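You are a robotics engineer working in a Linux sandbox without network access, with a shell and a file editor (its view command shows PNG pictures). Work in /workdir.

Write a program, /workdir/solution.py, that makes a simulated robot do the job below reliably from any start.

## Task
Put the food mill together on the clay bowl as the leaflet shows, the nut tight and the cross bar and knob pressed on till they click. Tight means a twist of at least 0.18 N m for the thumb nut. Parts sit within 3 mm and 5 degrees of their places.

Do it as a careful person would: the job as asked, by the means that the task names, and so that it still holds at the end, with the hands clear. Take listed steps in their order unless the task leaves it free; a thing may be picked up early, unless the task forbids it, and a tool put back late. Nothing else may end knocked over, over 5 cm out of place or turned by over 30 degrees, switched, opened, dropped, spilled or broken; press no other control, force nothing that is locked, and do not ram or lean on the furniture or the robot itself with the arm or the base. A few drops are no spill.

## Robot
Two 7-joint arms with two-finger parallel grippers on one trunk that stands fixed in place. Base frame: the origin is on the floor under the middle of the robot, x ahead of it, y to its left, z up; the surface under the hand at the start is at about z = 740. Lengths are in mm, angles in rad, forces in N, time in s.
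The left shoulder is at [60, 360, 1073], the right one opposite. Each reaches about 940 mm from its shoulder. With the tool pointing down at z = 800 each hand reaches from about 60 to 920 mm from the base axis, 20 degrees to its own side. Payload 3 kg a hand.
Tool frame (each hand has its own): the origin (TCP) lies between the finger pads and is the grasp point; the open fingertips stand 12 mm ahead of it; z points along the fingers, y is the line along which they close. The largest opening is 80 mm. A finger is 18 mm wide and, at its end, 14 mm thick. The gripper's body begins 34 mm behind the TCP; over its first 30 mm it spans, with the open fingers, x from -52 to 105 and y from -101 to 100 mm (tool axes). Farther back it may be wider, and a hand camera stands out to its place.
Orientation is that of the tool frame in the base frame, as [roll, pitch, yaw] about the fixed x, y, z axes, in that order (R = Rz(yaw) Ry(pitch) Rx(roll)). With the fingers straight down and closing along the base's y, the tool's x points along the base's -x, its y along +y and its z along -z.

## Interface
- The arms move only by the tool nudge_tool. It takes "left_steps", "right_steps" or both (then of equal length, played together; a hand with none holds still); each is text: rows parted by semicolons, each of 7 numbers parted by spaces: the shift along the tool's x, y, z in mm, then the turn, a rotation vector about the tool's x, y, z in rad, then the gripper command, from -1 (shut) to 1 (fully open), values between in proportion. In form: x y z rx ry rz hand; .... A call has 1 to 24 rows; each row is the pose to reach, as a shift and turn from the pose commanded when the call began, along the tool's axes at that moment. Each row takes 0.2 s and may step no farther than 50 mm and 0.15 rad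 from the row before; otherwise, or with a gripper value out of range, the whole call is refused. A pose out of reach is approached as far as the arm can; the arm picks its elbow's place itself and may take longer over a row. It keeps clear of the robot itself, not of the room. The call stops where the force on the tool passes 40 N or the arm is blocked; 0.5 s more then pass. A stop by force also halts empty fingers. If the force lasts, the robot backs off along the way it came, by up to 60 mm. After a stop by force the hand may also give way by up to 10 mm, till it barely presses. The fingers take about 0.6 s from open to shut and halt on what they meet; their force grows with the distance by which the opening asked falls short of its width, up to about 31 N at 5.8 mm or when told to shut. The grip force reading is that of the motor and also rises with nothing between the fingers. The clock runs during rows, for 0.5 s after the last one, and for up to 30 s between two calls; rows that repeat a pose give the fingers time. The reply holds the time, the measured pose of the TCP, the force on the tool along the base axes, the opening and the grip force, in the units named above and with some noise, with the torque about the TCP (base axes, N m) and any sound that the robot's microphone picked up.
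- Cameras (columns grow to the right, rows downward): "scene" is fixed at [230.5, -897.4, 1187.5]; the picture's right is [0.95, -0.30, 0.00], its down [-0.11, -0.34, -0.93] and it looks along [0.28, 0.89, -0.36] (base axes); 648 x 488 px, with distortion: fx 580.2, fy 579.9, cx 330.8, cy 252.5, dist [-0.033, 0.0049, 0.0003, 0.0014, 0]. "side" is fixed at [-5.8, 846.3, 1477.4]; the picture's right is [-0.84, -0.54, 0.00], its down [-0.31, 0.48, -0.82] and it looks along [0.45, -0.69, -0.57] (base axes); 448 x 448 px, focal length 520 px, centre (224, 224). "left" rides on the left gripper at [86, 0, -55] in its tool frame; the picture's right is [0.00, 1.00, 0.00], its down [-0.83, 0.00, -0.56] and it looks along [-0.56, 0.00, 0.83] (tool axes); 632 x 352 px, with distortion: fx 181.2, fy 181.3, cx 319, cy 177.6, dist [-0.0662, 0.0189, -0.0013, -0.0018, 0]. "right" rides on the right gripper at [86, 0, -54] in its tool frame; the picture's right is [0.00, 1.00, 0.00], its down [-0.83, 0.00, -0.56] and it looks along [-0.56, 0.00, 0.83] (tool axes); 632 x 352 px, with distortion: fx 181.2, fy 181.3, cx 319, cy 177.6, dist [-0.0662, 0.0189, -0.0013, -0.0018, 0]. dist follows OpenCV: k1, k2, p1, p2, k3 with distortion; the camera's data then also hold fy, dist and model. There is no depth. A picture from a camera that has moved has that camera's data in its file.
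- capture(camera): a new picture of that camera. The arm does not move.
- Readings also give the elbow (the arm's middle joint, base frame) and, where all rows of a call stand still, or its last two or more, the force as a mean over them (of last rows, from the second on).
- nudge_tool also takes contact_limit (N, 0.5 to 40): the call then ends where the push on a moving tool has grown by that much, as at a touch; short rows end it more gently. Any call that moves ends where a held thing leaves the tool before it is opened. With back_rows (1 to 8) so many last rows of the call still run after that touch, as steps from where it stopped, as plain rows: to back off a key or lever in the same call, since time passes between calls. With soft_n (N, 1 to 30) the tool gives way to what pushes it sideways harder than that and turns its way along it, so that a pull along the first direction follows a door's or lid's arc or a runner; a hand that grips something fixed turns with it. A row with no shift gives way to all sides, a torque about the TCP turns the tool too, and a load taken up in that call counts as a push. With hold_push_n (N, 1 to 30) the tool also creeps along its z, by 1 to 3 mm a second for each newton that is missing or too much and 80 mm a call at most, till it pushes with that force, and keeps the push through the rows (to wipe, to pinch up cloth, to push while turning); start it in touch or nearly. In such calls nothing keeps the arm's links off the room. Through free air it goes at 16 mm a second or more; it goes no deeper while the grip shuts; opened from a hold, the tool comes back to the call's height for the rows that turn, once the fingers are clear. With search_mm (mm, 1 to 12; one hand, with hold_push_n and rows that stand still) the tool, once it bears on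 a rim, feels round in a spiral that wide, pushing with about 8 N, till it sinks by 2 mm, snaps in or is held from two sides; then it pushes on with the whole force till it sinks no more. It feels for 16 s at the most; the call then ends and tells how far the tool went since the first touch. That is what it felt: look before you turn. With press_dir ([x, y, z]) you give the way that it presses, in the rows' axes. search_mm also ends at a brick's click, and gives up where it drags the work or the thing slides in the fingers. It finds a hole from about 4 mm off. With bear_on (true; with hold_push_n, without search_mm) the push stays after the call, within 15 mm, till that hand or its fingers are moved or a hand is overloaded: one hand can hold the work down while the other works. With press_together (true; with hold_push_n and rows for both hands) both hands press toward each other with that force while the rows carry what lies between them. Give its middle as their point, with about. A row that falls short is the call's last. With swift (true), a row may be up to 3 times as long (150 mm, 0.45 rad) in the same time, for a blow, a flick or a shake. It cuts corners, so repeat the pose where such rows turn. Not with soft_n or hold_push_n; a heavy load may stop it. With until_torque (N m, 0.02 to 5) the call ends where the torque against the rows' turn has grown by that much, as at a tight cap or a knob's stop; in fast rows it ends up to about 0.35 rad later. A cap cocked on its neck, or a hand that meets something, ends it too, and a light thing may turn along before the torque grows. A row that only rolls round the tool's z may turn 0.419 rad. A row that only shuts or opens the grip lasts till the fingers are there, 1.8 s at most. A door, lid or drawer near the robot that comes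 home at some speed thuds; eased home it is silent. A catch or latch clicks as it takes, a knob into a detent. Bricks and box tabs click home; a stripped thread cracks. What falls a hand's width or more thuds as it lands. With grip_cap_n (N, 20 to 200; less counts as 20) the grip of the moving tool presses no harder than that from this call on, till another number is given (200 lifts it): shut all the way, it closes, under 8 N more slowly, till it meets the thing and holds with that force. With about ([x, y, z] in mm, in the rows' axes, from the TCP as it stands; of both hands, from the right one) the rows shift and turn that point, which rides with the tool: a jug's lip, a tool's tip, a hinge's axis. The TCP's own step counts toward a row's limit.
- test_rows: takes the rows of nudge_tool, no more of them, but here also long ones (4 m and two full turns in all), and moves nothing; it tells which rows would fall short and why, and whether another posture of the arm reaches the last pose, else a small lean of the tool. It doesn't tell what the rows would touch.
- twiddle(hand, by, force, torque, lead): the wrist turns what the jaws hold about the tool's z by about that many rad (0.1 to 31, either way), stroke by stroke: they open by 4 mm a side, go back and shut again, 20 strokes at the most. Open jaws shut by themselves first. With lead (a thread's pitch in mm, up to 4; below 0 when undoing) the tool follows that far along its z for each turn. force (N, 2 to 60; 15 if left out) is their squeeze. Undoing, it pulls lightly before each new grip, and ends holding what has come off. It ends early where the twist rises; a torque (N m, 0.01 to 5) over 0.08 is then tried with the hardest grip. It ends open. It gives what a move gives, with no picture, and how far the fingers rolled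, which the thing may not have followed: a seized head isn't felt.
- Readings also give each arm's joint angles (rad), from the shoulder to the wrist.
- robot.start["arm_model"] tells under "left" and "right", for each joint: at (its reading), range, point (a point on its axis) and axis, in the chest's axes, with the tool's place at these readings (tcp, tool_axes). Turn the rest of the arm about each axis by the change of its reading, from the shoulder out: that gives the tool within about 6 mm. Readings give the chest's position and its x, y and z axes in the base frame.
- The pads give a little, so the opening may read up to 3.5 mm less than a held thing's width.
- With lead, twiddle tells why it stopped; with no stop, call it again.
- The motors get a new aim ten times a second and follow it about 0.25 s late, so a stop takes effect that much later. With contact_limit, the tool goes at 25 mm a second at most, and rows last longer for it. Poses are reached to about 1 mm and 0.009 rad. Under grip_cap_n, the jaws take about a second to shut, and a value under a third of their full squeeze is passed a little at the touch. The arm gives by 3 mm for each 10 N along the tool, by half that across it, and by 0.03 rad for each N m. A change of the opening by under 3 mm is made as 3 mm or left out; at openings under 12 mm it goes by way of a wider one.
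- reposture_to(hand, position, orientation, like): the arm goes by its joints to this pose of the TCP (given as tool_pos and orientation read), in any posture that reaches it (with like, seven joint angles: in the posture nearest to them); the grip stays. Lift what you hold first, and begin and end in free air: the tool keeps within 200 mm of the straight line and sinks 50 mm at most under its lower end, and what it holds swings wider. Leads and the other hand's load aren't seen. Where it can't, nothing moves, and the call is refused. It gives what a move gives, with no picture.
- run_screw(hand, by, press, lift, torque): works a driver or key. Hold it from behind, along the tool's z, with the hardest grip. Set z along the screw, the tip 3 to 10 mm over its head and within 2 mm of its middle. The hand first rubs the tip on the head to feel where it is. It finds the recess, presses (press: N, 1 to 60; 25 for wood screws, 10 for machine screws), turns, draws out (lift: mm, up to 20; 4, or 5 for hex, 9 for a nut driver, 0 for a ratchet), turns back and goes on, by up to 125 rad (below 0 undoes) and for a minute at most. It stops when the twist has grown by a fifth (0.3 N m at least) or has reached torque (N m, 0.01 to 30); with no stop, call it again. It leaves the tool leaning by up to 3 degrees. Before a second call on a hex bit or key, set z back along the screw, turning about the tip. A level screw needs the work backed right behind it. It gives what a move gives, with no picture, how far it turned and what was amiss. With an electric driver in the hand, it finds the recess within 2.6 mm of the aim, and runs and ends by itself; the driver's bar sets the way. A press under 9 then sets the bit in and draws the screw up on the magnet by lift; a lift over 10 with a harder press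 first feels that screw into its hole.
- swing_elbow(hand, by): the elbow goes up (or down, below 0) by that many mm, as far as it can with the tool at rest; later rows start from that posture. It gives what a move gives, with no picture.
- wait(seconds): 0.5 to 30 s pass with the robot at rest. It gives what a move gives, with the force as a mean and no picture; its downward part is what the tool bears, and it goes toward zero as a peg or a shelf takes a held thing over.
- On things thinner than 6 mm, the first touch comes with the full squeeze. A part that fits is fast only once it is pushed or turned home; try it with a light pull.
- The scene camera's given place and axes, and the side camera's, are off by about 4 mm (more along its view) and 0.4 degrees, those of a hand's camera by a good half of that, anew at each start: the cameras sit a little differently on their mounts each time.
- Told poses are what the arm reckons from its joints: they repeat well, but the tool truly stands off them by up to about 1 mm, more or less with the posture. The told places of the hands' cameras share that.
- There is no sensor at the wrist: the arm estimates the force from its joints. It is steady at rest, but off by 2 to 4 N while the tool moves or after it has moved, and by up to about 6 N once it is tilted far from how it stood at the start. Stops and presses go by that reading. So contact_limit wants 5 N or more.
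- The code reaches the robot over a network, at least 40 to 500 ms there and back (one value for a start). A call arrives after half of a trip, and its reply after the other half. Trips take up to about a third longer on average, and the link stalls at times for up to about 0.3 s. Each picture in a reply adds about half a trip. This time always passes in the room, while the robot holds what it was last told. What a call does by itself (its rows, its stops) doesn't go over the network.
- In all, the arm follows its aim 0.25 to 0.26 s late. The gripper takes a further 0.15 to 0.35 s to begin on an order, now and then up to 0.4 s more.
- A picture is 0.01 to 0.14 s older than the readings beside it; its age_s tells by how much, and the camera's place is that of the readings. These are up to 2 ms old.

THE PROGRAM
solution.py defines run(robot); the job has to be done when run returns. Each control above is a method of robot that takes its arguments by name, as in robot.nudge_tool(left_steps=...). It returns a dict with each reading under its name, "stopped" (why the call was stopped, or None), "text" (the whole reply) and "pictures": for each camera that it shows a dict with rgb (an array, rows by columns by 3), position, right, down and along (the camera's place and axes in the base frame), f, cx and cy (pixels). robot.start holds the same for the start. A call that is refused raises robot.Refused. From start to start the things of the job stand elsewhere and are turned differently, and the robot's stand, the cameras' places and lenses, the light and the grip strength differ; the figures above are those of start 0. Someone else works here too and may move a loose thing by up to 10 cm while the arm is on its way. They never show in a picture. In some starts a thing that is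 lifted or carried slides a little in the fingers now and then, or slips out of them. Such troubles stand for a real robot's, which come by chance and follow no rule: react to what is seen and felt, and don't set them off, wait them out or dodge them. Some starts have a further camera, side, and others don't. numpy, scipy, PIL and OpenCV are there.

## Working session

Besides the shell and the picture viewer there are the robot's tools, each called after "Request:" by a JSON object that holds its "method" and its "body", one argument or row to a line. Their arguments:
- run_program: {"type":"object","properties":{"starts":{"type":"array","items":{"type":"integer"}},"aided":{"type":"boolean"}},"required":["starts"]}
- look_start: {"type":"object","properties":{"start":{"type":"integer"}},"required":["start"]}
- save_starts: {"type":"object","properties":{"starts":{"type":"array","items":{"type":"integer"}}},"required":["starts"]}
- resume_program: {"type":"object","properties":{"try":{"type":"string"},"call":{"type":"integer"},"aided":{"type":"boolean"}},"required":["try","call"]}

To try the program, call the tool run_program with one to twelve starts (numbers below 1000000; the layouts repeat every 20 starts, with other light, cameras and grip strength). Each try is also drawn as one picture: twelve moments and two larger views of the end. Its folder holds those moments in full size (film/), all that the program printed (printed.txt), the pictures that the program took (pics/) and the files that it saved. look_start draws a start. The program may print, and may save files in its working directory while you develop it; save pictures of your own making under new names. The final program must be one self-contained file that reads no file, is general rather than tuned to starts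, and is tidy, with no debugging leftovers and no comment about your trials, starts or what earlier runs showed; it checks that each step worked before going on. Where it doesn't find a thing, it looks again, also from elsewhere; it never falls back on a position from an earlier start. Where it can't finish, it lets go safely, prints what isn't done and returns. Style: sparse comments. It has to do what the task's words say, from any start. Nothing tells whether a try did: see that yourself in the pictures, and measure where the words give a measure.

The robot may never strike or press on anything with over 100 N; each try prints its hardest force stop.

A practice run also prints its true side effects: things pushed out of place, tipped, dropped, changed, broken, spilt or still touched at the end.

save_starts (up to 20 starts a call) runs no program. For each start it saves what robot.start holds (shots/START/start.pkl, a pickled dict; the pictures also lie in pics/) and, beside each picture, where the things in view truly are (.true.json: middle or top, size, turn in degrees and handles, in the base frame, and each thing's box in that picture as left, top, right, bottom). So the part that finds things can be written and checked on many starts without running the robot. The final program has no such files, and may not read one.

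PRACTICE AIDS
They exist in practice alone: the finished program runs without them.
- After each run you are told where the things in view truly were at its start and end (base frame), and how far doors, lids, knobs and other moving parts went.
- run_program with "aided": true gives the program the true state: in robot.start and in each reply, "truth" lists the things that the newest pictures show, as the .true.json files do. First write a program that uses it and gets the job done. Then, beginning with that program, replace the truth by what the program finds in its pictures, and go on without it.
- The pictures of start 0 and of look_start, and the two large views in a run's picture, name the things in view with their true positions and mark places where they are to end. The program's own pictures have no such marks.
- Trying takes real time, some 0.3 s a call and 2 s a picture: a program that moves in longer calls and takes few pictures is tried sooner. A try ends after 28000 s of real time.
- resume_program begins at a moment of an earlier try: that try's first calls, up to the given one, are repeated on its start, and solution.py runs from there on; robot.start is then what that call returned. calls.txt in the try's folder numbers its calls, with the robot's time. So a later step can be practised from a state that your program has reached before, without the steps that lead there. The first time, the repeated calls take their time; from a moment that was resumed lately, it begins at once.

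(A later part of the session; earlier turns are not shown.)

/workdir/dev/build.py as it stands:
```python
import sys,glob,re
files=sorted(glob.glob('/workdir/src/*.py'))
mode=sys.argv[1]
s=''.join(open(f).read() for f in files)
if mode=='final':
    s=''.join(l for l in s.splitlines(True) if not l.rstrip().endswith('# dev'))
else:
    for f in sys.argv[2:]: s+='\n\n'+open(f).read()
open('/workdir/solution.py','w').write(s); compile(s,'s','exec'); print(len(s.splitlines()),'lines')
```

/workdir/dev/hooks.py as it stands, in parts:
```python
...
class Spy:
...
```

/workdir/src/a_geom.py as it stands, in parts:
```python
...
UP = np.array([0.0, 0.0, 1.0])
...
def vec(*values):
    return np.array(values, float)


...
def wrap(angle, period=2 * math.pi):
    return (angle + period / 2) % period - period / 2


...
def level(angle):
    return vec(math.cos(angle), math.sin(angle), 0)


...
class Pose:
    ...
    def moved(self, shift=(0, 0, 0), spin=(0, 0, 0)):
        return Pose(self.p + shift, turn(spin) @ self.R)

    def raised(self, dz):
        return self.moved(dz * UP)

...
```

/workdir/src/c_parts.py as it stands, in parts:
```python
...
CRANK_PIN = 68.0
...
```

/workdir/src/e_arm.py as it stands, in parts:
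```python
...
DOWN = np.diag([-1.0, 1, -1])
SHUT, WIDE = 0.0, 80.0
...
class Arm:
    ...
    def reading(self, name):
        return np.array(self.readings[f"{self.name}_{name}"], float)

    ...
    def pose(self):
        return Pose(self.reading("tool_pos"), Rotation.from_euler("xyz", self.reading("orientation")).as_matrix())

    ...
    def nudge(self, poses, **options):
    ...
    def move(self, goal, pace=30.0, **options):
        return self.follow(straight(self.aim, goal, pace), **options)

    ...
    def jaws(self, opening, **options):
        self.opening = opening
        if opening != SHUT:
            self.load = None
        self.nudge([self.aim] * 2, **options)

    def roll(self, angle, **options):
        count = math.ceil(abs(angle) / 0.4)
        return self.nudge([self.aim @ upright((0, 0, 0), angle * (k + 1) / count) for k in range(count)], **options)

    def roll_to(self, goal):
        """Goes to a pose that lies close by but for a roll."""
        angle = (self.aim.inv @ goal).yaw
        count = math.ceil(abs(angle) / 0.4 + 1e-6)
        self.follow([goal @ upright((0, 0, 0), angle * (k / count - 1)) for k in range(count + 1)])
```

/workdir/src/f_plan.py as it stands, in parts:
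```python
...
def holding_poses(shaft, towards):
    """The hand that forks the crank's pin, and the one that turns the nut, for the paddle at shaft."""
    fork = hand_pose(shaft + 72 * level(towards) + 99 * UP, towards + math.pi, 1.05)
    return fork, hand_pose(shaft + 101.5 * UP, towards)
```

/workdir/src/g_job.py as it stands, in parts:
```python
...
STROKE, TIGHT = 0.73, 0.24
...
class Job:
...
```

Request:
{"method": "resume_program", "body": {
  "try": "runs/026_start12",
  "call": 382,
  "aided": true
}}

```text
start 12: the program ran to its end; ended at 773 s after 40 calls; force stops 0; side effects: none; picture: runs/027_start12/film.png
truly, at the start (base frame, mm): clay bowl middle [550.0, 130.0, 781.0], turned -90.0 degrees; mill hopper middle [672.0, 424.0, 780.0], turned -138.0 degrees; sieve disc middle [413.0, 368.0, 750.0], turned -81.0 degrees; mill paddle middle [623.0, -77.0, 786.0], turned -6.0 degrees; mill spring middle [640.0, -292.0, 757.0], turned 54.0 degrees; crank arm middle [368.0, -17.0, 760.0], turned 44.0 degrees; cross bar middle [478.0, -118.0, 759.0], turned -91.0 degrees; thumb nut middle [561.0, -283.0, 747.0], turned 71.0 degrees; crank knob middle [673.0, -192.0, 759.0], turned 61.0 degrees; wide drying board middle [438.0, -137.0, 748.0], turned -91.0 degrees; instruction leaflet middle [839.0, -238.0, 873.0], turned -81.0 degrees
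truly, at the end (base frame, mm): clay bowl middle [550.0, 130.0, 781.0], turned -90.0 degrees; mill hopper middle [508.0, 130.0, 832.0], turned -90.0 degrees; sieve disc middle [550.0, 129.0, 805.0], turned -49.0 degrees; mill paddle middle [551.0, 129.0, 843.0], turned 76.0 degrees; mill spring middle [550.0, 129.0, 843.0], turned 6.0 degrees; crank arm middle [547.0, 95.0, 884.0], turned -97.0 degrees; cross bar middle [551.0, 130.0, 865.0], turned -91.0 degrees; thumb nut middle [551.0, 129.0, 887.0], turned 118.0 degrees; crank knob middle [673.0, -192.0, 759.0], turned 61.0 degrees; wide drying board middle [438.0, -137.0, 748.0], turned -91.0 degrees; instruction leaflet middle [839.0, -238.0, 873.0], turned -81.0 degrees
start yaw -45 z 897.7 tw 0.05 TF [ 0.   1.3 -0.2] HF [-0.8  0.6 -1.6] paddle 85 arm -89 nut -43 z 880.0 rel 6.0 at [550.0, 129.0]
press yaw -46 z 897.6 tw 0.05 TF [-1.1  1.6  4.4] HF [-0.8  0.8 -1.8] paddle 85 arm -89 nut -43 z 880.0 rel 6.0 at [550.0, 130.0]
crank yaw -46 z 897.6 tw 0.06 TF [-0.7  1.5  3.8] HF [-0.9  0.4 -1.5] paddle 85 arm -93 nut -43 z 880.0 rel 2.0 at [550.0, 130.0]
s0 yaw -67 z 897.5 tw 0.07 TF [-1.8  2.   5.1] HF [-1.   0.3 -1.4] paddle 85 arm -93 nut -63 z 880.0 rel 2.0 at [551.0, 129.0]
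s0 yaw -87 z 897.4 tw 0.03 TF [-1.2  0.8  5.4] HF [-0.4  0.4 -1.6] paddle 85 arm -93 nut -84 z 880.0 rel 2.0 at [551.0, 129.0]
s0 yaw -109 z 897.1 tw 0.05 TF [-1.5  2.3  3.7] HF [-0.7  0.2 -1.5] paddle 81 arm -94 nut -105 z 880.0 rel 5.0 at [550.0, 129.0]
s0 yaw -129 z 897.0 tw 0.04 TF [-1.4  2.3  3.7] HF [-0.6  0.3 -1.2] paddle 77 arm -97 nut -126 z 880.0 rel 6.0 at [550.0, 129.0]
open yaw -130 z 895.1 tw 0.04 TF [ 0.1  0.5 -0.8] HF [-0.5  0.3 -1.2] paddle 77 arm -96 nut -126 z 880.0 rel 7.0 at [550.0, 129.0]
press yaw -46 z 898.3 tw 0.04 TF [-0.8  0.7  5.8] HF [-0.6  0.5 -1.8] paddle 77 arm -96 nut -126 z 879.0 rel 7.0 at [551.0, 129.0]
s1 yaw -67 z 897.2 tw 0.04 TF [-1.7  2.4  4.3] HF [-0.5  0.6 -2.1] paddle 78 arm -96 nut -134 z 879.0 rel 6.0 at [551.0, 129.0]
s1 yaw -88 z 897.2 tw 0.04 TF [1.3 0.2 4. ] HF [-0.5  0.5 -1.9] paddle 78 arm -96 nut -155 z 879.0 rel 6.0 at [551.0, 129.0]
s1 yaw -109 z 897.1 tw 0.02 TF [ 1.2 -0.6  4.1] HF [-0.3  0.6 -1.8] paddle 77 arm -96 nut -176 z 879.0 rel 7.0 at [550.0, 129.0]
s1 yaw -130 z 897.0 tw 0.01 TF [-1.6  1.4  4. ] HF [-0.1  0.7 -2.2] paddle 77 arm -97 nut 163 z 879.0 rel 6.0 at [551.0, 129.0]
open yaw -130 z 897.0 tw 0.04 TF [-0.4  0.1  0.1] HF [-0.6  0.7 -2.2] paddle 77 arm -97 nut 163 z 879.0 rel 6.0 at [551.0, 129.0]
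press yaw -46 z 897.7 tw 0.04 TF [-1.8  1.3  6.7] HF [-0.5  0.4 -2. ] paddle 76 arm -97 nut 156 z 879.0 rel 7.0 at [551.0, 129.0]
s2 yaw -67 z 897.6 tw 0.04 TF [-1.   0.1  6.7] HF [-0.5  0.4 -1.9] paddle 76 arm -97 nut 135 z 879.0 rel 7.0 at [551.0, 129.0]
s2 yaw -87 z 897.6 tw 0.28 TF [ 2.1 -0.1  5.1] HF [-4.1  0.1 -2. ] paddle 74 arm -99 nut 116 z 879.0 rel 7.0 at [551.0, 129.0]
open yaw -87 z 897.6 tw 0.08 TF [-0.3  0.2 -0.6] HF [-1.1  0.8 -1.3] paddle 76 arm -97 nut 118 z 879.0 rel 7.0 at [551.0, 129.0]
```

```bash
cd /workdir && cat > dev/x1.py <<'E'
def run(robot):
    job=JOB[0]=Job(Spy(robot)); T,H=job.arms
    T.opening,H.opening=33,13
    shaft=vec(550.7,130.0,797.8); towards=math.radians(-90.4)+0.05
    wrench=holding_poses(shaft,towards)[1].raised(-1.5)
    def tr(tag):
        r=robot.capture(camera='left'); t={x['name'].split()[-1]:x for x in r['truth']}
        print(tag,'yaw %.0f'%math.degrees(Pose(R=T.pose.R@DOWN).yaw),'z %.1f'%T.pose.p[2],'tw %.2f'%bearing(),'TF',T.reading('force'),'HF',H.reading('force'),' '.join(f"{k} {t[k]['yaw']:.0f}" for k in('paddle','arm','nut') if k in t),'z',t['nut']['foot_top_z'][0],'rel',wrap(t['arm']['yaw']-t['paddle']['yaw'],90),'at',t['paddle']['centre'][:2],t['paddle']['tilt'],t['arm']['tilt'])
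    def bearing(): return H.reading("force") @ level(towards - math.pi / 2) * CRANK_PIN / 1000
    H.jaws(SHUT,grip_cap_n=20); tr('pin %.1f'%H.gap)
    done=False; push=4*level(towards)
    for stroke in range(5):
        T.jaws(SHUT,grip_cap_n=20); T.move(T.aim.moved(push),4); tr('push'); rest=bearing()
        for k in range(4):
            T.roll(0.365,until_torque=.5); tr(f's{stroke}')
            if bearing()-rest>0.22: done=True; break
        T.move(T.aim.moved(-push),4); T.jaws(33); tr('open')
        if done: break
        T.roll_to(wrench.moved(spin=STROKE*UP))
    H.jaws(13); tr('fork')
    T.roll_to(wrench.moved(spin=STROKE*UP)); T.jaws(SHUT,grip_cap_n=20); rest=bearing()
    for k in range(6):
        T.roll(0.12,until_torque=.5); tr('v')
        if bearing()-rest>0.24: break
    T.jaws(33); tr('open')
E
python3 dev/build.py dev dev/hooks.py dev/x1.py
```

```text
1584 lines
```

Request:
{"method": "resume_program", "body": {
  "try": "runs/026_start12",
  "call": 382,
  "aided": true
}}

```text
start 12: the program ran to its end; ended at 789 s after 60 calls; force stops 0; side effects: none; picture: runs/028_start12/film.png
truly, at the start (base frame, mm): clay bowl middle [550.0, 130.0, 781.0], turned -90.0 degrees; mill hopper middle [672.0, 424.0, 780.0], turned -138.0 degrees; sieve disc middle [413.0, 368.0, 750.0], turned -81.0 degrees; mill paddle middle [623.0, -77.0, 786.0], turned -6.0 degrees; mill spring middle [640.0, -292.0, 757.0], turned 54.0 degrees; crank arm middle [368.0, -17.0, 760.0], turned 44.0 degrees; cross bar middle [478.0, -118.0, 759.0], turned -91.0 degrees; thumb nut middle [561.0, -283.0, 747.0], turned 71.0 degrees; crank knob middle [673.0, -192.0, 759.0], turned 61.0 degrees; wide drying board middle [438.0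, -137.0, 748.0], turned -91.0 degrees; instruction leaflet middle [839.0, -238.0, 873.0], turned -81.0 degrees
truly, at the end (base frame, mm): clay bowl middle [550.0, 130.0, 781.0], turned -90.0 degrees; mill hopper middle [508.0, 129.0, 832.0], turned -91.0 degrees; sieve disc middle [551.0, 129.0, 805.0], turned -50.0 degrees; mill paddle middle [551.0, 129.0, 843.0], turned 89.0 degrees; mill spring middle [550.0, 129.0, 843.0], turned 19.0 degrees; crank arm middle [551.0, 95.0, 884.0], turned -89.0 degrees; cross bar middle [551.0, 129.0, 865.0], turned -91.0 degrees; thumb nut middle [551.0, 129.0, 887.0], turned 79.0 degrees; crank knob middle [673.0, -192.0, 759.0], turned 61.0 degrees; wide drying board middle [438.0, -137.0, 748.0], turned -91.0 degrees; instruction leaflet middle [839.0, -238.0, 873.0], turned -81.0 degrees
129.0] 0 1
open yaw -129 z 897.4 tw 0.09 TF [0.3 0.9 0.7] HF [-1.3  1.1 -1.7] paddle 91 arm -88 nut -107 z 880.0 rel 1.0 at [552.0, 129.0] 0 1
push yaw -46 z 897.8 tw 0.09 TF [-0.2  6.   0.5] HF [-1.2 -2.6 -1.2] paddle 91 arm -87 nut -113 z 880.0 rel 2.0 at [551.0, 128.0] 0 1
s1 yaw -67 z 897.8 tw 0.10 TF [1.5 6.4 1.8] HF [-1.4 -3.  -0.8] paddle 91 arm -87 nut -133 z 879.0 rel 2.0 at [551.0, 128.0] 0 1
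s1 yaw -88 z 897.7 tw 0.09 TF [2.  5.2 0.2] HF [-1.2 -2.6 -0.5] paddle 91 arm -87 nut -154 z 879.0 rel 2.0 at [551.0, 127.0] 0 1
s1 yaw -108 z 897.6 tw 0.12 TF [ 0.8  5.3 -0.7] HF [-1.6 -2.8  0.6] paddle 91 arm -87 nut -175 z 879.0 rel 2.0 at [551.0, 127.0] 0 1
s1 yaw -130 z 897.6 tw 0.12 TF [ 0.8  5.8 -0.9] HF [-1.6 -2.7  0.9] paddle 91 arm -87 nut 164 z 879.0 rel 2.0 at [551.0, 127.0] 0 1
open yaw -130 z 898.4 tw 0.02 TF [-0.7  0.3 -0.3] HF [-0.3  1.   0.8] paddle 91 arm -87 nut 163 z 879.0 rel 2.0 at [550.0, 129.0] 0 1
push yaw -46 z 898.5 tw 0.02 TF [1.7 5.3 0.1] HF [-0.2 -2.5  0.7] paddle 91 arm -87 nut 158 z 879.0 rel 2.0 at [551.0, 128.0] 1 1
s2 yaw -67 z 898.3 tw 0.14 TF [ 0.1  4.2 -0.1] HF [-1.9 -2.6  0.7] paddle 90 arm -88 nut 137 z 879.0 rel 2.0 at [552.0, 128.0] 1 1
s2 yaw -87 z 898.5 tw 0.30 TF [ 5.   2.3 -0.4] HF [-4.3 -2.8  1.5] paddle 89 arm -89 nut 119 z 879.0 rel 2.0 at [552.0, 128.0] 1 1
open yaw -87 z 898.2 tw 0.10 TF [ 0.5  0.2 -0.7] HF [-1.5  1.3  1.6] paddle 90 arm -88 nut 120 z 879.0 rel 2.0 at [552.0, 129.0] 0 0
fork yaw -87 z 898.2 tw 0.09 TF [ 0.6  0.1 -0.6] HF [-1.3  0.7 -1.3] paddle 90 arm -88 nut 120 z 879.0 rel 2.0 at [551.0, 129.0] 0 0
v yaw -53 z 897.9 tw 0.15 TF [ 1.  -0.3 -0.9] HF [-2.3  0.7 -1.3] paddle 88 arm -90 nut 113 z 879.0 rel 2.0 at [551.0, 129.0] 0 0
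v yaw -60 z 898.0 tw 0.19 TF [ 1.1  0.9 -0.7] HF [-2.8  0.4 -1.2] paddle 88 arm -90 nut 106 z 879.0 rel 2.0 at [551.0, 129.0] 0 0
v yaw -67 z 898.0 tw 0.19 TF [ 1.4 -0.7 -0.1] HF [-2.9  1.1 -1.2] paddle 88 arm -90 nut 99 z 879.0 rel 2.0 at [551.0, 129.0] 0 0
v yaw -73 z 898.0 tw 0.19 TF [ 1.   1.1 -0.3] HF [-2.8  0.9 -1.7] paddle 88 arm -90 nut 92 z 879.0 rel 2.0 at [551.0, 129.0] 0 0
v yaw -80 z 898.0 tw 0.23 TF [ 3.  -0.8 -0.1] HF [-3.5  1.3 -1. ] paddle 88 arm -90 nut 86 z 879.0 rel 2.0 at [551.0, 129.0] 0 0
v yaw -87 z 898.0 tw 0.26 TF [ 2.8  0.6 -1. ] HF [-3.8  0.1 -1. ] paddle 88 arm -90 nut 79 z 879.0 rel 2.0 at [551.0, 129.0] 0 0
open yaw -87 z 897.9 tw 0.10 TF [ 0.3  0.3 -1.4] HF [-1.5  0.8 -0.9] paddle 89 arm -89 nut 79 z 879.0 rel 2.0 at [551.0, 129.0] 0 0
```

```bash
cd /workdir && cat > dev/x1.py <<'E'
def run(robot):
    job=JOB[0]=Job(Spy(robot)); T,H=job.arms
    T.opening,H.opening=33,13
    shaft=vec(550.7,130.0,797.8); towards=math.radians(-90.4)+0.05
    wrench=holding_poses(shaft,towards)[1].raised(-1.5)
    F=open('x.txt','w')
    def tr(tag):
        r=robot.capture(camera='left'); t={x['name'].split()[-1]:x for x in r['truth']}
        print(tag,'yaw %.0f'%math.degrees(Pose(R=T.pose.R@DOWN).yaw),'tw %.2f'%bearing(),'Tz %.2f'%T.reading('ft_torque')[2],'gap %.1f'%T.gap,'TF',T.reading('force'),'HF',H.reading('force'),'Hx %.1f'%H.pose.p[0],'pad',t['paddle']['yaw'],'nut-pad %.0f'%wrap(t['nut']['yaw']-t['paddle']['yaw'],360),'z',t['nut']['foot_top_z'][0],T.heard,file=F,flush=True)
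    def bearing(): return H.reading("force") @ level(towards - math.pi / 2) * CRANK_PIN / 1000
    for stroke,cap in enumerate((20,20,20,20,20,20,26,200,200)):
        T.jaws(SHUT,grip_cap_n=cap); tr('shut %d'%cap)
        n=2 if stroke<1 else 8
        for k in range(n):
            T.roll(1.46/n,until_torque=1.5); tr(f's{stroke}')
            if stroke==2 and k in(3,6): T.nudge([T.aim]*15); tr('wait')
        T.jaws(33); tr('open')
        T.roll_to(wrench.moved(spin=STROKE*UP))
E
python3 dev/build.py dev dev/hooks.py dev/x1.py
```

```text
1577 lines
```

Request:
{"method": "resume_program", "body": {
  "try": "runs/026_start12",
  "call": 382,
  "aided": true
}}

```text
start 12: the program ran to its end; ended at 902 s after 181 calls; force stops 0; side effects: none; picture: runs/029_start12/film.png
truly, at the start (base frame, mm): clay bowl middle [550.0, 130.0, 781.0], turned -90.0 degrees; mill hopper middle [672.0, 424.0, 780.0], turned -138.0 degrees; sieve disc middle [413.0, 368.0, 750.0], turned -81.0 degrees; mill paddle middle [623.0, -77.0, 786.0], turned -6.0 degrees; mill spring middle [640.0, -292.0, 757.0], turned 54.0 degrees; crank arm middle [368.0, -17.0, 760.0], turned 44.0 degrees; cross bar middle [478.0, -118.0, 759.0], turned -91.0 degrees; thumb nut middle [561.0, -283.0, 747.0], turned 71.0 degrees; crank knob middle [673.0, -192.0, 759.0], turned 61.0 degrees; wide drying board middle [438.0, -137.0, 748.0], turned -91.0 degrees; instruction leaflet middle [839.0, -238.0, 873.0], turned -81.0 degrees
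truly, at the end (base frame, mm): clay bowl middle [550.0, 130.0, 781.0], turned -90.0 degrees; mill hopper middle [508.0, 128.0, 832.0], turned -91.0 degrees; sieve disc middle [550.0, 128.0, 805.0], turned -48.0 degrees; mill paddle middle [549.0, 128.0, 843.0], turned 84.0 degrees; mill spring middle [549.0, 129.0, 843.0], turned 21.0 degrees; crank arm middle [551.0, 95.0, 884.0], turned -87.0 degrees; cross bar middle [550.0, 128.0, 865.0], turned -91.0 degrees; thumb nut middle [549.0, 128.0, 887.0], turned -69.0 degrees; crank knob middle [673.0, -192.0, 759.0], turned 61.0 degrees; wide drying board middle [438.0, -137.0, 748.0], turned -91.0 degrees; instruction leaflet middle [839.0, -238.0, 873.0], turned -81.0 degrees
```

```bash
cd /workdir && cat runs/029_start12/x.txt
```

```text
shut 20 yaw -46 tw 0.07 Tz -0.34 gap 25.4 TF [-0.1  1.2  0. ] HF [-1.1  0.7 -1.8] Hx 554.4 pad 85.0 nut-pad -128 z 880.0 
s0 yaw -88 tw 0.09 Tz 0.01 gap 25.4 TF [ 0.  -0.4 -0.3] HF [-1.3  0.4 -1.9] Hx 554.2 pad 85.0 nut-pad -170 z 880.0 
s0 yaw -129 tw 0.05 Tz -0.17 gap 25.4 TF [0.5 0.7 0.1] HF [-0.8  0.7 -1.6] Hx 554.4 pad 85.0 nut-pad 149 z 880.0 
open yaw -129 tw 0.06 Tz -0.20 gap 33.5 TF [-0.4  0.6 -0.1] HF [-0.9  0.8 -1.7] Hx 554.3 pad 85.0 nut-pad 149 z 880.0 
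shut 20 yaw -46 tw 0.07 Tz -0.06 gap 25.0 TF [-0.6  0.5 -0.1] HF [-1.   0.4 -1.3] Hx 554.4 pad 85.0 nut-pad 149 z 880.0 
s1 yaw -56 tw 0.07 Tz -0.10 gap 25.0 TF [ 0.3 -0.5  0.3] HF [-1.1  0.6 -1.4] Hx 554.3 pad 85.0 nut-pad 139 z 879.0 
s1 yaw -67 tw 0.09 Tz 0.07 gap 25.0 TF [ 0.2  0.2 -0.5] HF [-1.4  0.3 -1.6] Hx 554.3 pad 84.0 nut-pad 130 z 879.0 
s1 yaw -77 tw 0.10 Tz 0.10 gap 24.6 TF [-0.9  0.   0.5] HF [-1.5  0.5 -1.5] Hx 554.3 pad 84.0 nut-pad 122 z 879.0 
s1 yaw -88 tw 0.06 Tz -0.08 gap 23.8 TF [0.2 1.1 0.8] HF [-0.9  0.6 -1.5] Hx 554.4 pad 84.0 nut-pad 121 z 879.0 
s1 yaw -98 tw 0.07 Tz -0.21 gap 23.8 TF [0.4 1.6 1.6] HF [-1.1  0.6 -1.5] Hx 554.3 pad 84.0 nut-pad 111 z 879.0 
s1 yaw -109 tw 0.09 Tz -0.23 gap 23.8 TF [ 1.1  0.2 -0.1] HF [-1.3  0.6 -1.5] Hx 554.3 pad 84.0 nut-pad 101 z 879.0 
s1 yaw -119 tw 0.06 Tz -0.32 gap 23.8 TF [ 0.1  1.1 -0.7] HF [-0.9  0.6 -1.6] Hx 554.3 pad 84.0 nut-pad 90 z 879.0 
s1 yaw -130 tw 0.09 Tz -0.32 gap 23.8 TF [-0.5  0.7 -1. ] HF [-1.3  0.4 -1.4] Hx 554.3 pad 84.0 nut-pad 79 z 879.0 
open yaw -130 tw 0.07 Tz -0.32 gap 32.8 TF [-0.5  0.7 -1.1] HF [-1.1  0.6 -1.6] Hx 554.4 pad 84.0 nut-pad 80 z 879.0 
shut 20 yaw -46 tw 0.06 Tz -0.10 gap 24.6 TF [-0.2  0.4 -0.2] HF [-0.9  0.6 -1.5] Hx 554.4 pad 84.0 nut-pad 80 z 879.0 
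s2 yaw -57 tw 0.09 Tz -0.12 gap 24.6 TF [-0.2 -0.7 -0.1] HF [-1.3  0.5 -1.5] Hx 554.3 pad 84.0 nut-pad 69 z 879.0 
s2 yaw -67 tw 0.07 Tz -0.20 gap 24.6 TF [ 1.2  1.3 -0.6] HF [-1.1  0.5 -1.6] Hx 554.4 pad 84.0 nut-pad 58 z 879.0 
s2 yaw -77 tw 0.18 Tz -0.06 gap 24.6 TF [ 1.4  0.5 -0.9] HF [-2.7  0.6 -1.5] Hx 553.8 pad 83.0 nut-pad 49 z 879.0 
s2 yaw -88 tw 0.27 Tz 0.00 gap 24.6 TF [3.3 1.1 0. ] HF [-4.   0.  -1.1] Hx 553.4 pad 82.0 nut-pad 42 z 879.0 
wait yaw -88 tw 0.24 Tz -0.05 gap 24.6 TF [2.7 0.8 0. ] HF [-3.5  0.6 -1.6] Hx 553.9 pad 83.0 nut-pad 41 z 879.0 
s2 yaw -98 tw 0.24 Tz 0.01 gap 25.4 TF [ 2.5  0.5 -0.9] HF [-3.5  0.3 -1.6] Hx 553.8 pad 83.0 nut-pad 40 z 879.0 
s2 yaw -109 tw 0.07 Tz -0.06 gap 25.0 TF [ 1.1 -1.2  0. ] HF [-1.1  0.6 -1.4] Hx 554.6 pad 84.0 nut-pad 40 z 879.0 
s2 yaw -120 tw 0.05 Tz -0.12 gap 24.6 TF [ 0.8 -0.2  0.6] HF [-0.8  0.7 -1.6] Hx 554.5 pad 84.0 nut-pad 37 z 879.0 
wait yaw -119 tw 0.05 Tz -0.12 gap 24.6 TF [1.  0.  0.7] HF [-0.7  0.5 -1.4] Hx 554.4 pad 84.0 nut-pad 37 z 879.0 
s2 yaw -130 tw 0.11 Tz 0.05 gap 23.8 TF [ 1.6  0.7 -1. ] HF [-1.6  1.  -2.1] Hx 554.2 pad 83.0 nut-pad 35 z 879.0 
open yaw -130 tw 0.06 Tz 0.00 gap 32.8 TF [ 0.7  0.6 -1. ] HF [-1.   1.1 -1.9] Hx 554.4 pad 84.0 nut-pad 35 z 879.0 
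shut 20 yaw -46 tw 0.05 Tz -0.06 gap 24.6 TF [0.7 0.5 0.3] HF [-0.8  0.7 -1.9] Hx 554.4 pad 84.0 nut-pad 35 z 879.0 
s3 yaw -57 tw 0.13 Tz -0.03 gap 24.6 TF [ 2.8 -1.7  0.6] HF [-2.   1.4 -2. ] Hx 554.0 pad 83.0 nut-pad 25 z 879.0 
s3 yaw -67 tw 0.15 Tz -0.03 gap 24.6 TF [1.1 0.3 0.5] HF [-2.3  0.8 -1.9] Hx 554.1 pad 83.0 nut-pad 15 z 879.0 
s3 yaw -77 tw 0.18 Tz 0.06 gap 24.6 TF [ 2.9  0.8 -1.1] HF [-2.7  1.  -1.2] Hx 553.9 pad 83.0 nut-pad 5 z 879.0 
s3 yaw -88 tw 0.18 Tz -0.04 gap 24.6 TF [ 2.3 -0.2 -0.2] HF [-2.7  1.  -2.1] Hx 554.0 pad 83.0 nut-pad -6 z 879.0 
s3 yaw -98 tw 0.23 Tz 0.00 gap 24.6 TF [ 2.5  0.5 -0.7] HF [-3.4  1.2 -1.4] Hx 553.8 pad 83.0 nut-pad -16 z 879.0 
s3 yaw -108 tw 0.22 Tz 0.00 gap 24.6 TF [ 1.4 -0.1 -0.9] HF [-3.3  1.1 -2. ] Hx 554.0 pad 83.0 nut-pad -27 z 879.0 
s3 yaw -119 tw 0.25 Tz 0.07 gap 24.6 TF [ 2.7 -0.5 -0.9] HF [-3.7  1.1 -2.3] Hx 553.7 pad 83.0 nut-pad -37 z 879.0 
s3 yaw -129 tw 0.29 Tz 0.16 gap 25.0 TF [ 3.2  1.8 -0.5] HF [-4.2 -0.1 -1.4] Hx 553.5 pad 82.0 nut-pad -44 z 879.0 
open yaw -130 tw 0.06 Tz -0.07 gap 32.8 TF [ 0.6  0.2 -0.9] HF [-1.   1.5 -0.9] Hx 554.3 pad 83.0 nut-pad -43 z 879.0 
shut 20 yaw -46 tw 0.09 Tz -0.20 gap 25.4 TF [-0.3  0.  -0.3] HF [-1.4  1.7 -1.3] Hx 554.3 pad 83.0 nut-pad -43 z 879.0 
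s4 yaw -57 tw 0.12 Tz -0.04 gap 25.4 TF [2.  1.6 0. ] HF [-1.8  1.5 -1.7] Hx 554.1 pad 83.0 nut-pad -44 z 879.0 
s4 yaw -67 tw -0.08 Tz -0.23 gap 23.8 TF [-0.6  0.6  0.4] HF [ 1.1  1.8 -1.2] Hx 554.6 pad 88.0 nut-pad -43 z 879.0 
s4 yaw -77 tw 0.26 Tz 0.10 gap 23.8 TF [3.6 1.  0.1] HF [-3.9  0.6 -0.5] Hx 552.3 pad 81.0 nut-pad -45 z 879.0 
s4 yaw -88 tw 0.32 Tz 0.07 gap 23.8 TF [ 4.4  1.6 -0.2] HF [-4.7  0.  -0.5] Hx 552.2 pad 81.0 nut-pad -55 z 879.0 
s4 yaw -98 tw 0.32 Tz -0.03 gap 23.8 TF [ 3.8  1.2 -0.5] HF [-4.7  0.4 -0.7] Hx 552.0 pad 80.0 nut-pad -65 z 879.0 
s4 yaw -108 tw 0.36 Tz -0.02 gap 23.8 TF [ 3.1  1.3 -1.3] HF [-5.3  1.1 -0.7] Hx 551.8 pad 80.0 nut-pad -75 z 879.0 
s4 yaw -119 tw 0.38 Tz 0.09 gap 23.8 TF [ 4.9  0.8 -0.2] HF [-5.7  0.8 -0.4] Hx 551.5 pad 80.0 nut-pad -85 z 879.0 
s4 yaw -129 tw 0.27 Tz -0.19 gap 24.6 TF [ 3.2 -0.8 -0.1] HF [-4.   1.8 -0.8] Hx 552.4 pad 80.0 nut-pad -90 z 879.0 
open yaw -130 tw 0.06 Tz -0.39 gap 33.5 TF [0.3 0.6 0. ] HF [-0.9  0.8 -0.7] Hx 554.5 pad 82.0 nut-pad -90 z 879.0 
shut 20 yaw -46 tw 0.04 Tz -0.24 gap 25.4 TF [ 0.8  0.3 -0.1] HF [-0.6  1.1 -0.8] Hx 554.5 pad 83.0 nut-pad -90 z 879.0 
s5 yaw -57 tw 0.12 Tz 0.10 gap 25.4 TF [ 0.7  2.5 -0.5] HF [-1.9  1.5 -0.6] Hx 554.1 pad 82.0 nut-pad -90 z 879.0 
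s5 yaw -67 tw 0.02 Tz -0.02 gap 24.6 TF [ 1.3 -0.1 -0.2] HF [-0.3  1.7  0.1] Hx 554.7 pad 88.0 nut-pad -90 z 879.0 
s5 yaw -77 tw 0.24 Tz 0.17 gap 23.8 TF [ 2.9 -0.7  0.5] HF [-3.6  1.7  0.3] Hx 552.5 pad 81.0 nut-pad -91 z 879.0 
s5 yaw -88 tw 0.30 Tz 0.26 gap 24.6 TF [ 3.6  1.2 -0.3] HF [-4.5  1.2  0.1] Hx 552.4 pad 80.0 nut-pad -90 z 879.0 
s5 yaw -98 tw 0.18 Tz 0.10 gap 25.4 TF [3.  0.8 0. ] HF [-2.8  1.8 -0.8] Hx 554.0 pad 82.0 nut-pad -90 z 879.0 
s5 yaw -109 tw 0.02 Tz -0.12 gap 25.0 TF [0.2 1.  0.2] HF [-0.3  1.5  0.1] Hx 554.7 pad 84.0 nut-pad -91 z 879.0 
s5 yaw -120 tw 0.02 Tz -0.25 gap 23.8 TF [0.  0.5 0.1] HF [-0.3  1.8  0.2] Hx 554.4 pad 84.0 nut-pad -91 z 879.0 
s5 yaw -129 tw 0.27 Tz 0.19 gap 24.2 TF [ 3.4  0.3 -0.6] HF [-4.   1.7 -0.9] Hx 552.0 pad 80.0 nut-pad -91 z 879.0 
open yaw -130 tw -0.02 Tz -0.08 gap 33.1 TF [0.  1.2 0.6] HF [ 0.2  0.7 -1. ] Hx 554.3 pad 82.0 nut-pad -91 z 879.0 
shut 26 yaw -46 tw 0.11 Tz -0.17 gap 25.0 TF [1.5 1.  0. ] HF [-1.6  1.  -1.4] Hx 553.9 pad 82.0 nut-pad -91 z 879.0 
s6 yaw -56 tw 0.20 Tz -0.11 gap 25.4 TF [ 2.5  2.2 -0.4] HF [-2.9  0.2 -1.7] Hx 553.9 pad 81.0 nut-pad -91 z 879.0 
s6 yaw -67 tw 0.06 Tz -0.13 gap 24.6 TF [-0.9 -0.4  0.4] HF [-0.9  1.  -1.5] Hx 554.6 pad 83.0 nut-pad -91 z 879.0 
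s6 yaw -77 tw 0.24 Tz 0.00 gap 23.8 TF [ 3.   0.6 -0.4] HF [-3.6  0.9 -1.7] Hx 553.7 pad 82.0 nut-pad -92 z 879.0 
s6 yaw -87 tw 0.38 Tz 0.33 gap 24.2 TF [ 4.4  1.5 -0.3] HF [-5.5 -0.6 -1.2] Hx 552.4 pad 80.0 nut-pad -94 z 879.0 
s6 yaw -98 tw 0.23 Tz 0.08 gap 25.4 TF [ 3.6  1.3 -1.3] HF [-3.4 -0.5 -1.9] Hx 553.5 pad 82.0 nut-pad -95 z 879.0 
s6 yaw -109 tw 0.11 Tz -0.11 gap 25.4 TF [ 1.8  0.2 -0.6] HF [-1.6  0.6 -1.9] Hx 554.2 pad 83.0 nut-pad -95 z 879.0 
s6 yaw -119 tw 0.01 Tz -0.09 gap 23.8 TF [0.5 0.  0.6] HF [-0.2  0.8 -1.7] Hx 554.3 pad 87.0 nut-pad -94 z 879.0 
s6 yaw -129 tw 0.34 Tz 0.24 gap 23.8 TF [5.2 0.3 0. ] HF [-5.1  0.8 -1.9] Hx 551.7 pad 80.0 nut-pad -95 z 879.0 
open yaw -129 tw 0.05 Tz -0.08 gap 33.5 TF [ 0.4  1.1 -1.1] HF [-0.8  1.1 -1.4] Hx 554.3 pad 82.0 nut-pad -95 z 879.0 
shut 200 yaw -46 tw 0.06 Tz -0.04 gap 24.6 TF [ 0.   1.  -1.1] HF [-0.9  1.3 -1. ] Hx 554.3 pad 82.0 nut-pad -95 z 879.0 
s7 yaw -56 tw 0.51 Tz 0.29 gap 24.6 TF [5.2 2.3 0.4] HF [-7.6  1.  -1.7] Hx 551.4 pad 78.0 nut-pad -101 z 879.0 
s7 yaw -66 tw 0.51 Tz 0.27 gap 25.0 TF [ 6.6  0.3 -0.7] HF [-7.5  1.  -1. ] Hx 551.6 pad 78.0 nut-pad -108 z 879.0 
s7 yaw -77 tw 0.41 Tz 0.33 gap 25.0 TF [ 3.8  3.5 -0.5] HF [-6.   0.5 -1.9] Hx 552.9 pad 79.0 nut-pad -108 z 879.0 
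s7 yaw -88 tw 0.06 Tz 0.01 gap 23.4 TF [ 0.5  1.2 -0.1] HF [-0.9  2.1 -2.3] Hx 554.7 pad 87.0 nut-pad -108 z 879.0 
s7 yaw -98 tw 0.42 Tz 0.37 gap 23.4 TF [ 4.6  0.6 -0.1] HF [-6.3  1.1  0.4] Hx 551.7 pad 79.0 nut-pad -109 z 879.0 
s7 yaw -108 tw 0.51 Tz 0.32 gap 23.4 TF [ 6.1  0.9 -0.1] HF [-7.5  1.1 -0.3] Hx 550.8 pad 78.0 nut-pad -117 z 879.0 
s7 yaw -119 tw 0.54 Tz 0.21 gap 23.4 TF [6.7 0.1 0.2] HF [-8.   1.8 -0.5] Hx 550.5 pad 77.0 nut-pad -126 z 879.0 
s7 yaw -129 tw 0.57 Tz 0.20 gap 23.4 TF [ 6.4 -1.1 -1.3] HF [-8.5  2.3 -0.5] Hx 550.4 pad 77.0 nut-pad -136 z 879.0 
open yaw -128 tw 0.06 Tz -0.30 gap 33.5 TF [-0.4  0.8 -0.3] HF [-1.   1.2 -2.2] Hx 554.3 pad 80.0 nut-pad -137 z 879.0 
shut 200 yaw -46 tw 0.09 Tz -0.20 gap 24.6 TF [ 0.1  0.2 -0.1] HF [-1.3  1.  -2.4] Hx 554.3 pad 81.0 nut-pad -137 z 879.0 
s8 yaw -56 tw 0.40 Tz 0.15 gap 25.0 TF [ 3.   1.2 -1.4] HF [-5.9 -0.6 -2.1] Hx 552.2 pad 77.0 nut-pad -137 z 879.0 
s8 yaw -67 tw 0.20 Tz 0.09 gap 24.6 TF [ 2.8  2.4 -0.6] HF [-3.   0.2 -1.2] Hx 554.1 pad 80.0 nut-pad -137 z 879.0 
s8 yaw -77 tw 0.11 Tz -0.08 gap 23.4 TF [1.2 2.8 0.3] HF [-1.6  1.2 -0.9] Hx 554.7 pad 83.0 nut-pad -137 z 879.0 
s8 yaw -87 tw 0.58 Tz 0.29 gap 23.4 TF [ 6.5  0.  -0.4] HF [-8.6  0.7 -1.3] Hx 550.8 pad 77.0 nut-pad -139 z 879.0 
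s8 yaw -97 tw 0.67 Tz 0.38 gap 23.4 TF [ 8.3  2.3 -0.4] HF [-9.9 -0.5 -0.9] Hx 550.4 pad 77.0 nut-pad -149 z 879.0 
s8 yaw -108 tw 0.52 Tz 0.25 gap 24.6 TF [ 6.9 -0.8 -1.6] HF [-7.7  1.1 -2.2] Hx 551.2 pad 78.0 nut-pad -152 z 879.0 
s8 yaw -119 tw 0.32 Tz 0.32 gap 25.0 TF [ 5.3  0.4 -0.6] HF [-4.9  2.7 -3.1] Hx 552.2 pad 80.0 nut-pad -153 z 879.0 
s8 yaw -130 tw 0.11 Tz -0.16 gap 24.2 TF [ 0.6 -0.1 -0.4] HF [-1.7  1.2 -2.2] Hx 554.6 pad 84.0 nut-pad -154 z 879.0 
open yaw -130 tw 0.13 Tz -0.15 gap 33.1 TF [ 0.1  0.4 -1.2] HF [-1.9  1.  -2. ] Hx 554.4 pad 84.0 nut-pad -153 z 879.0 
```

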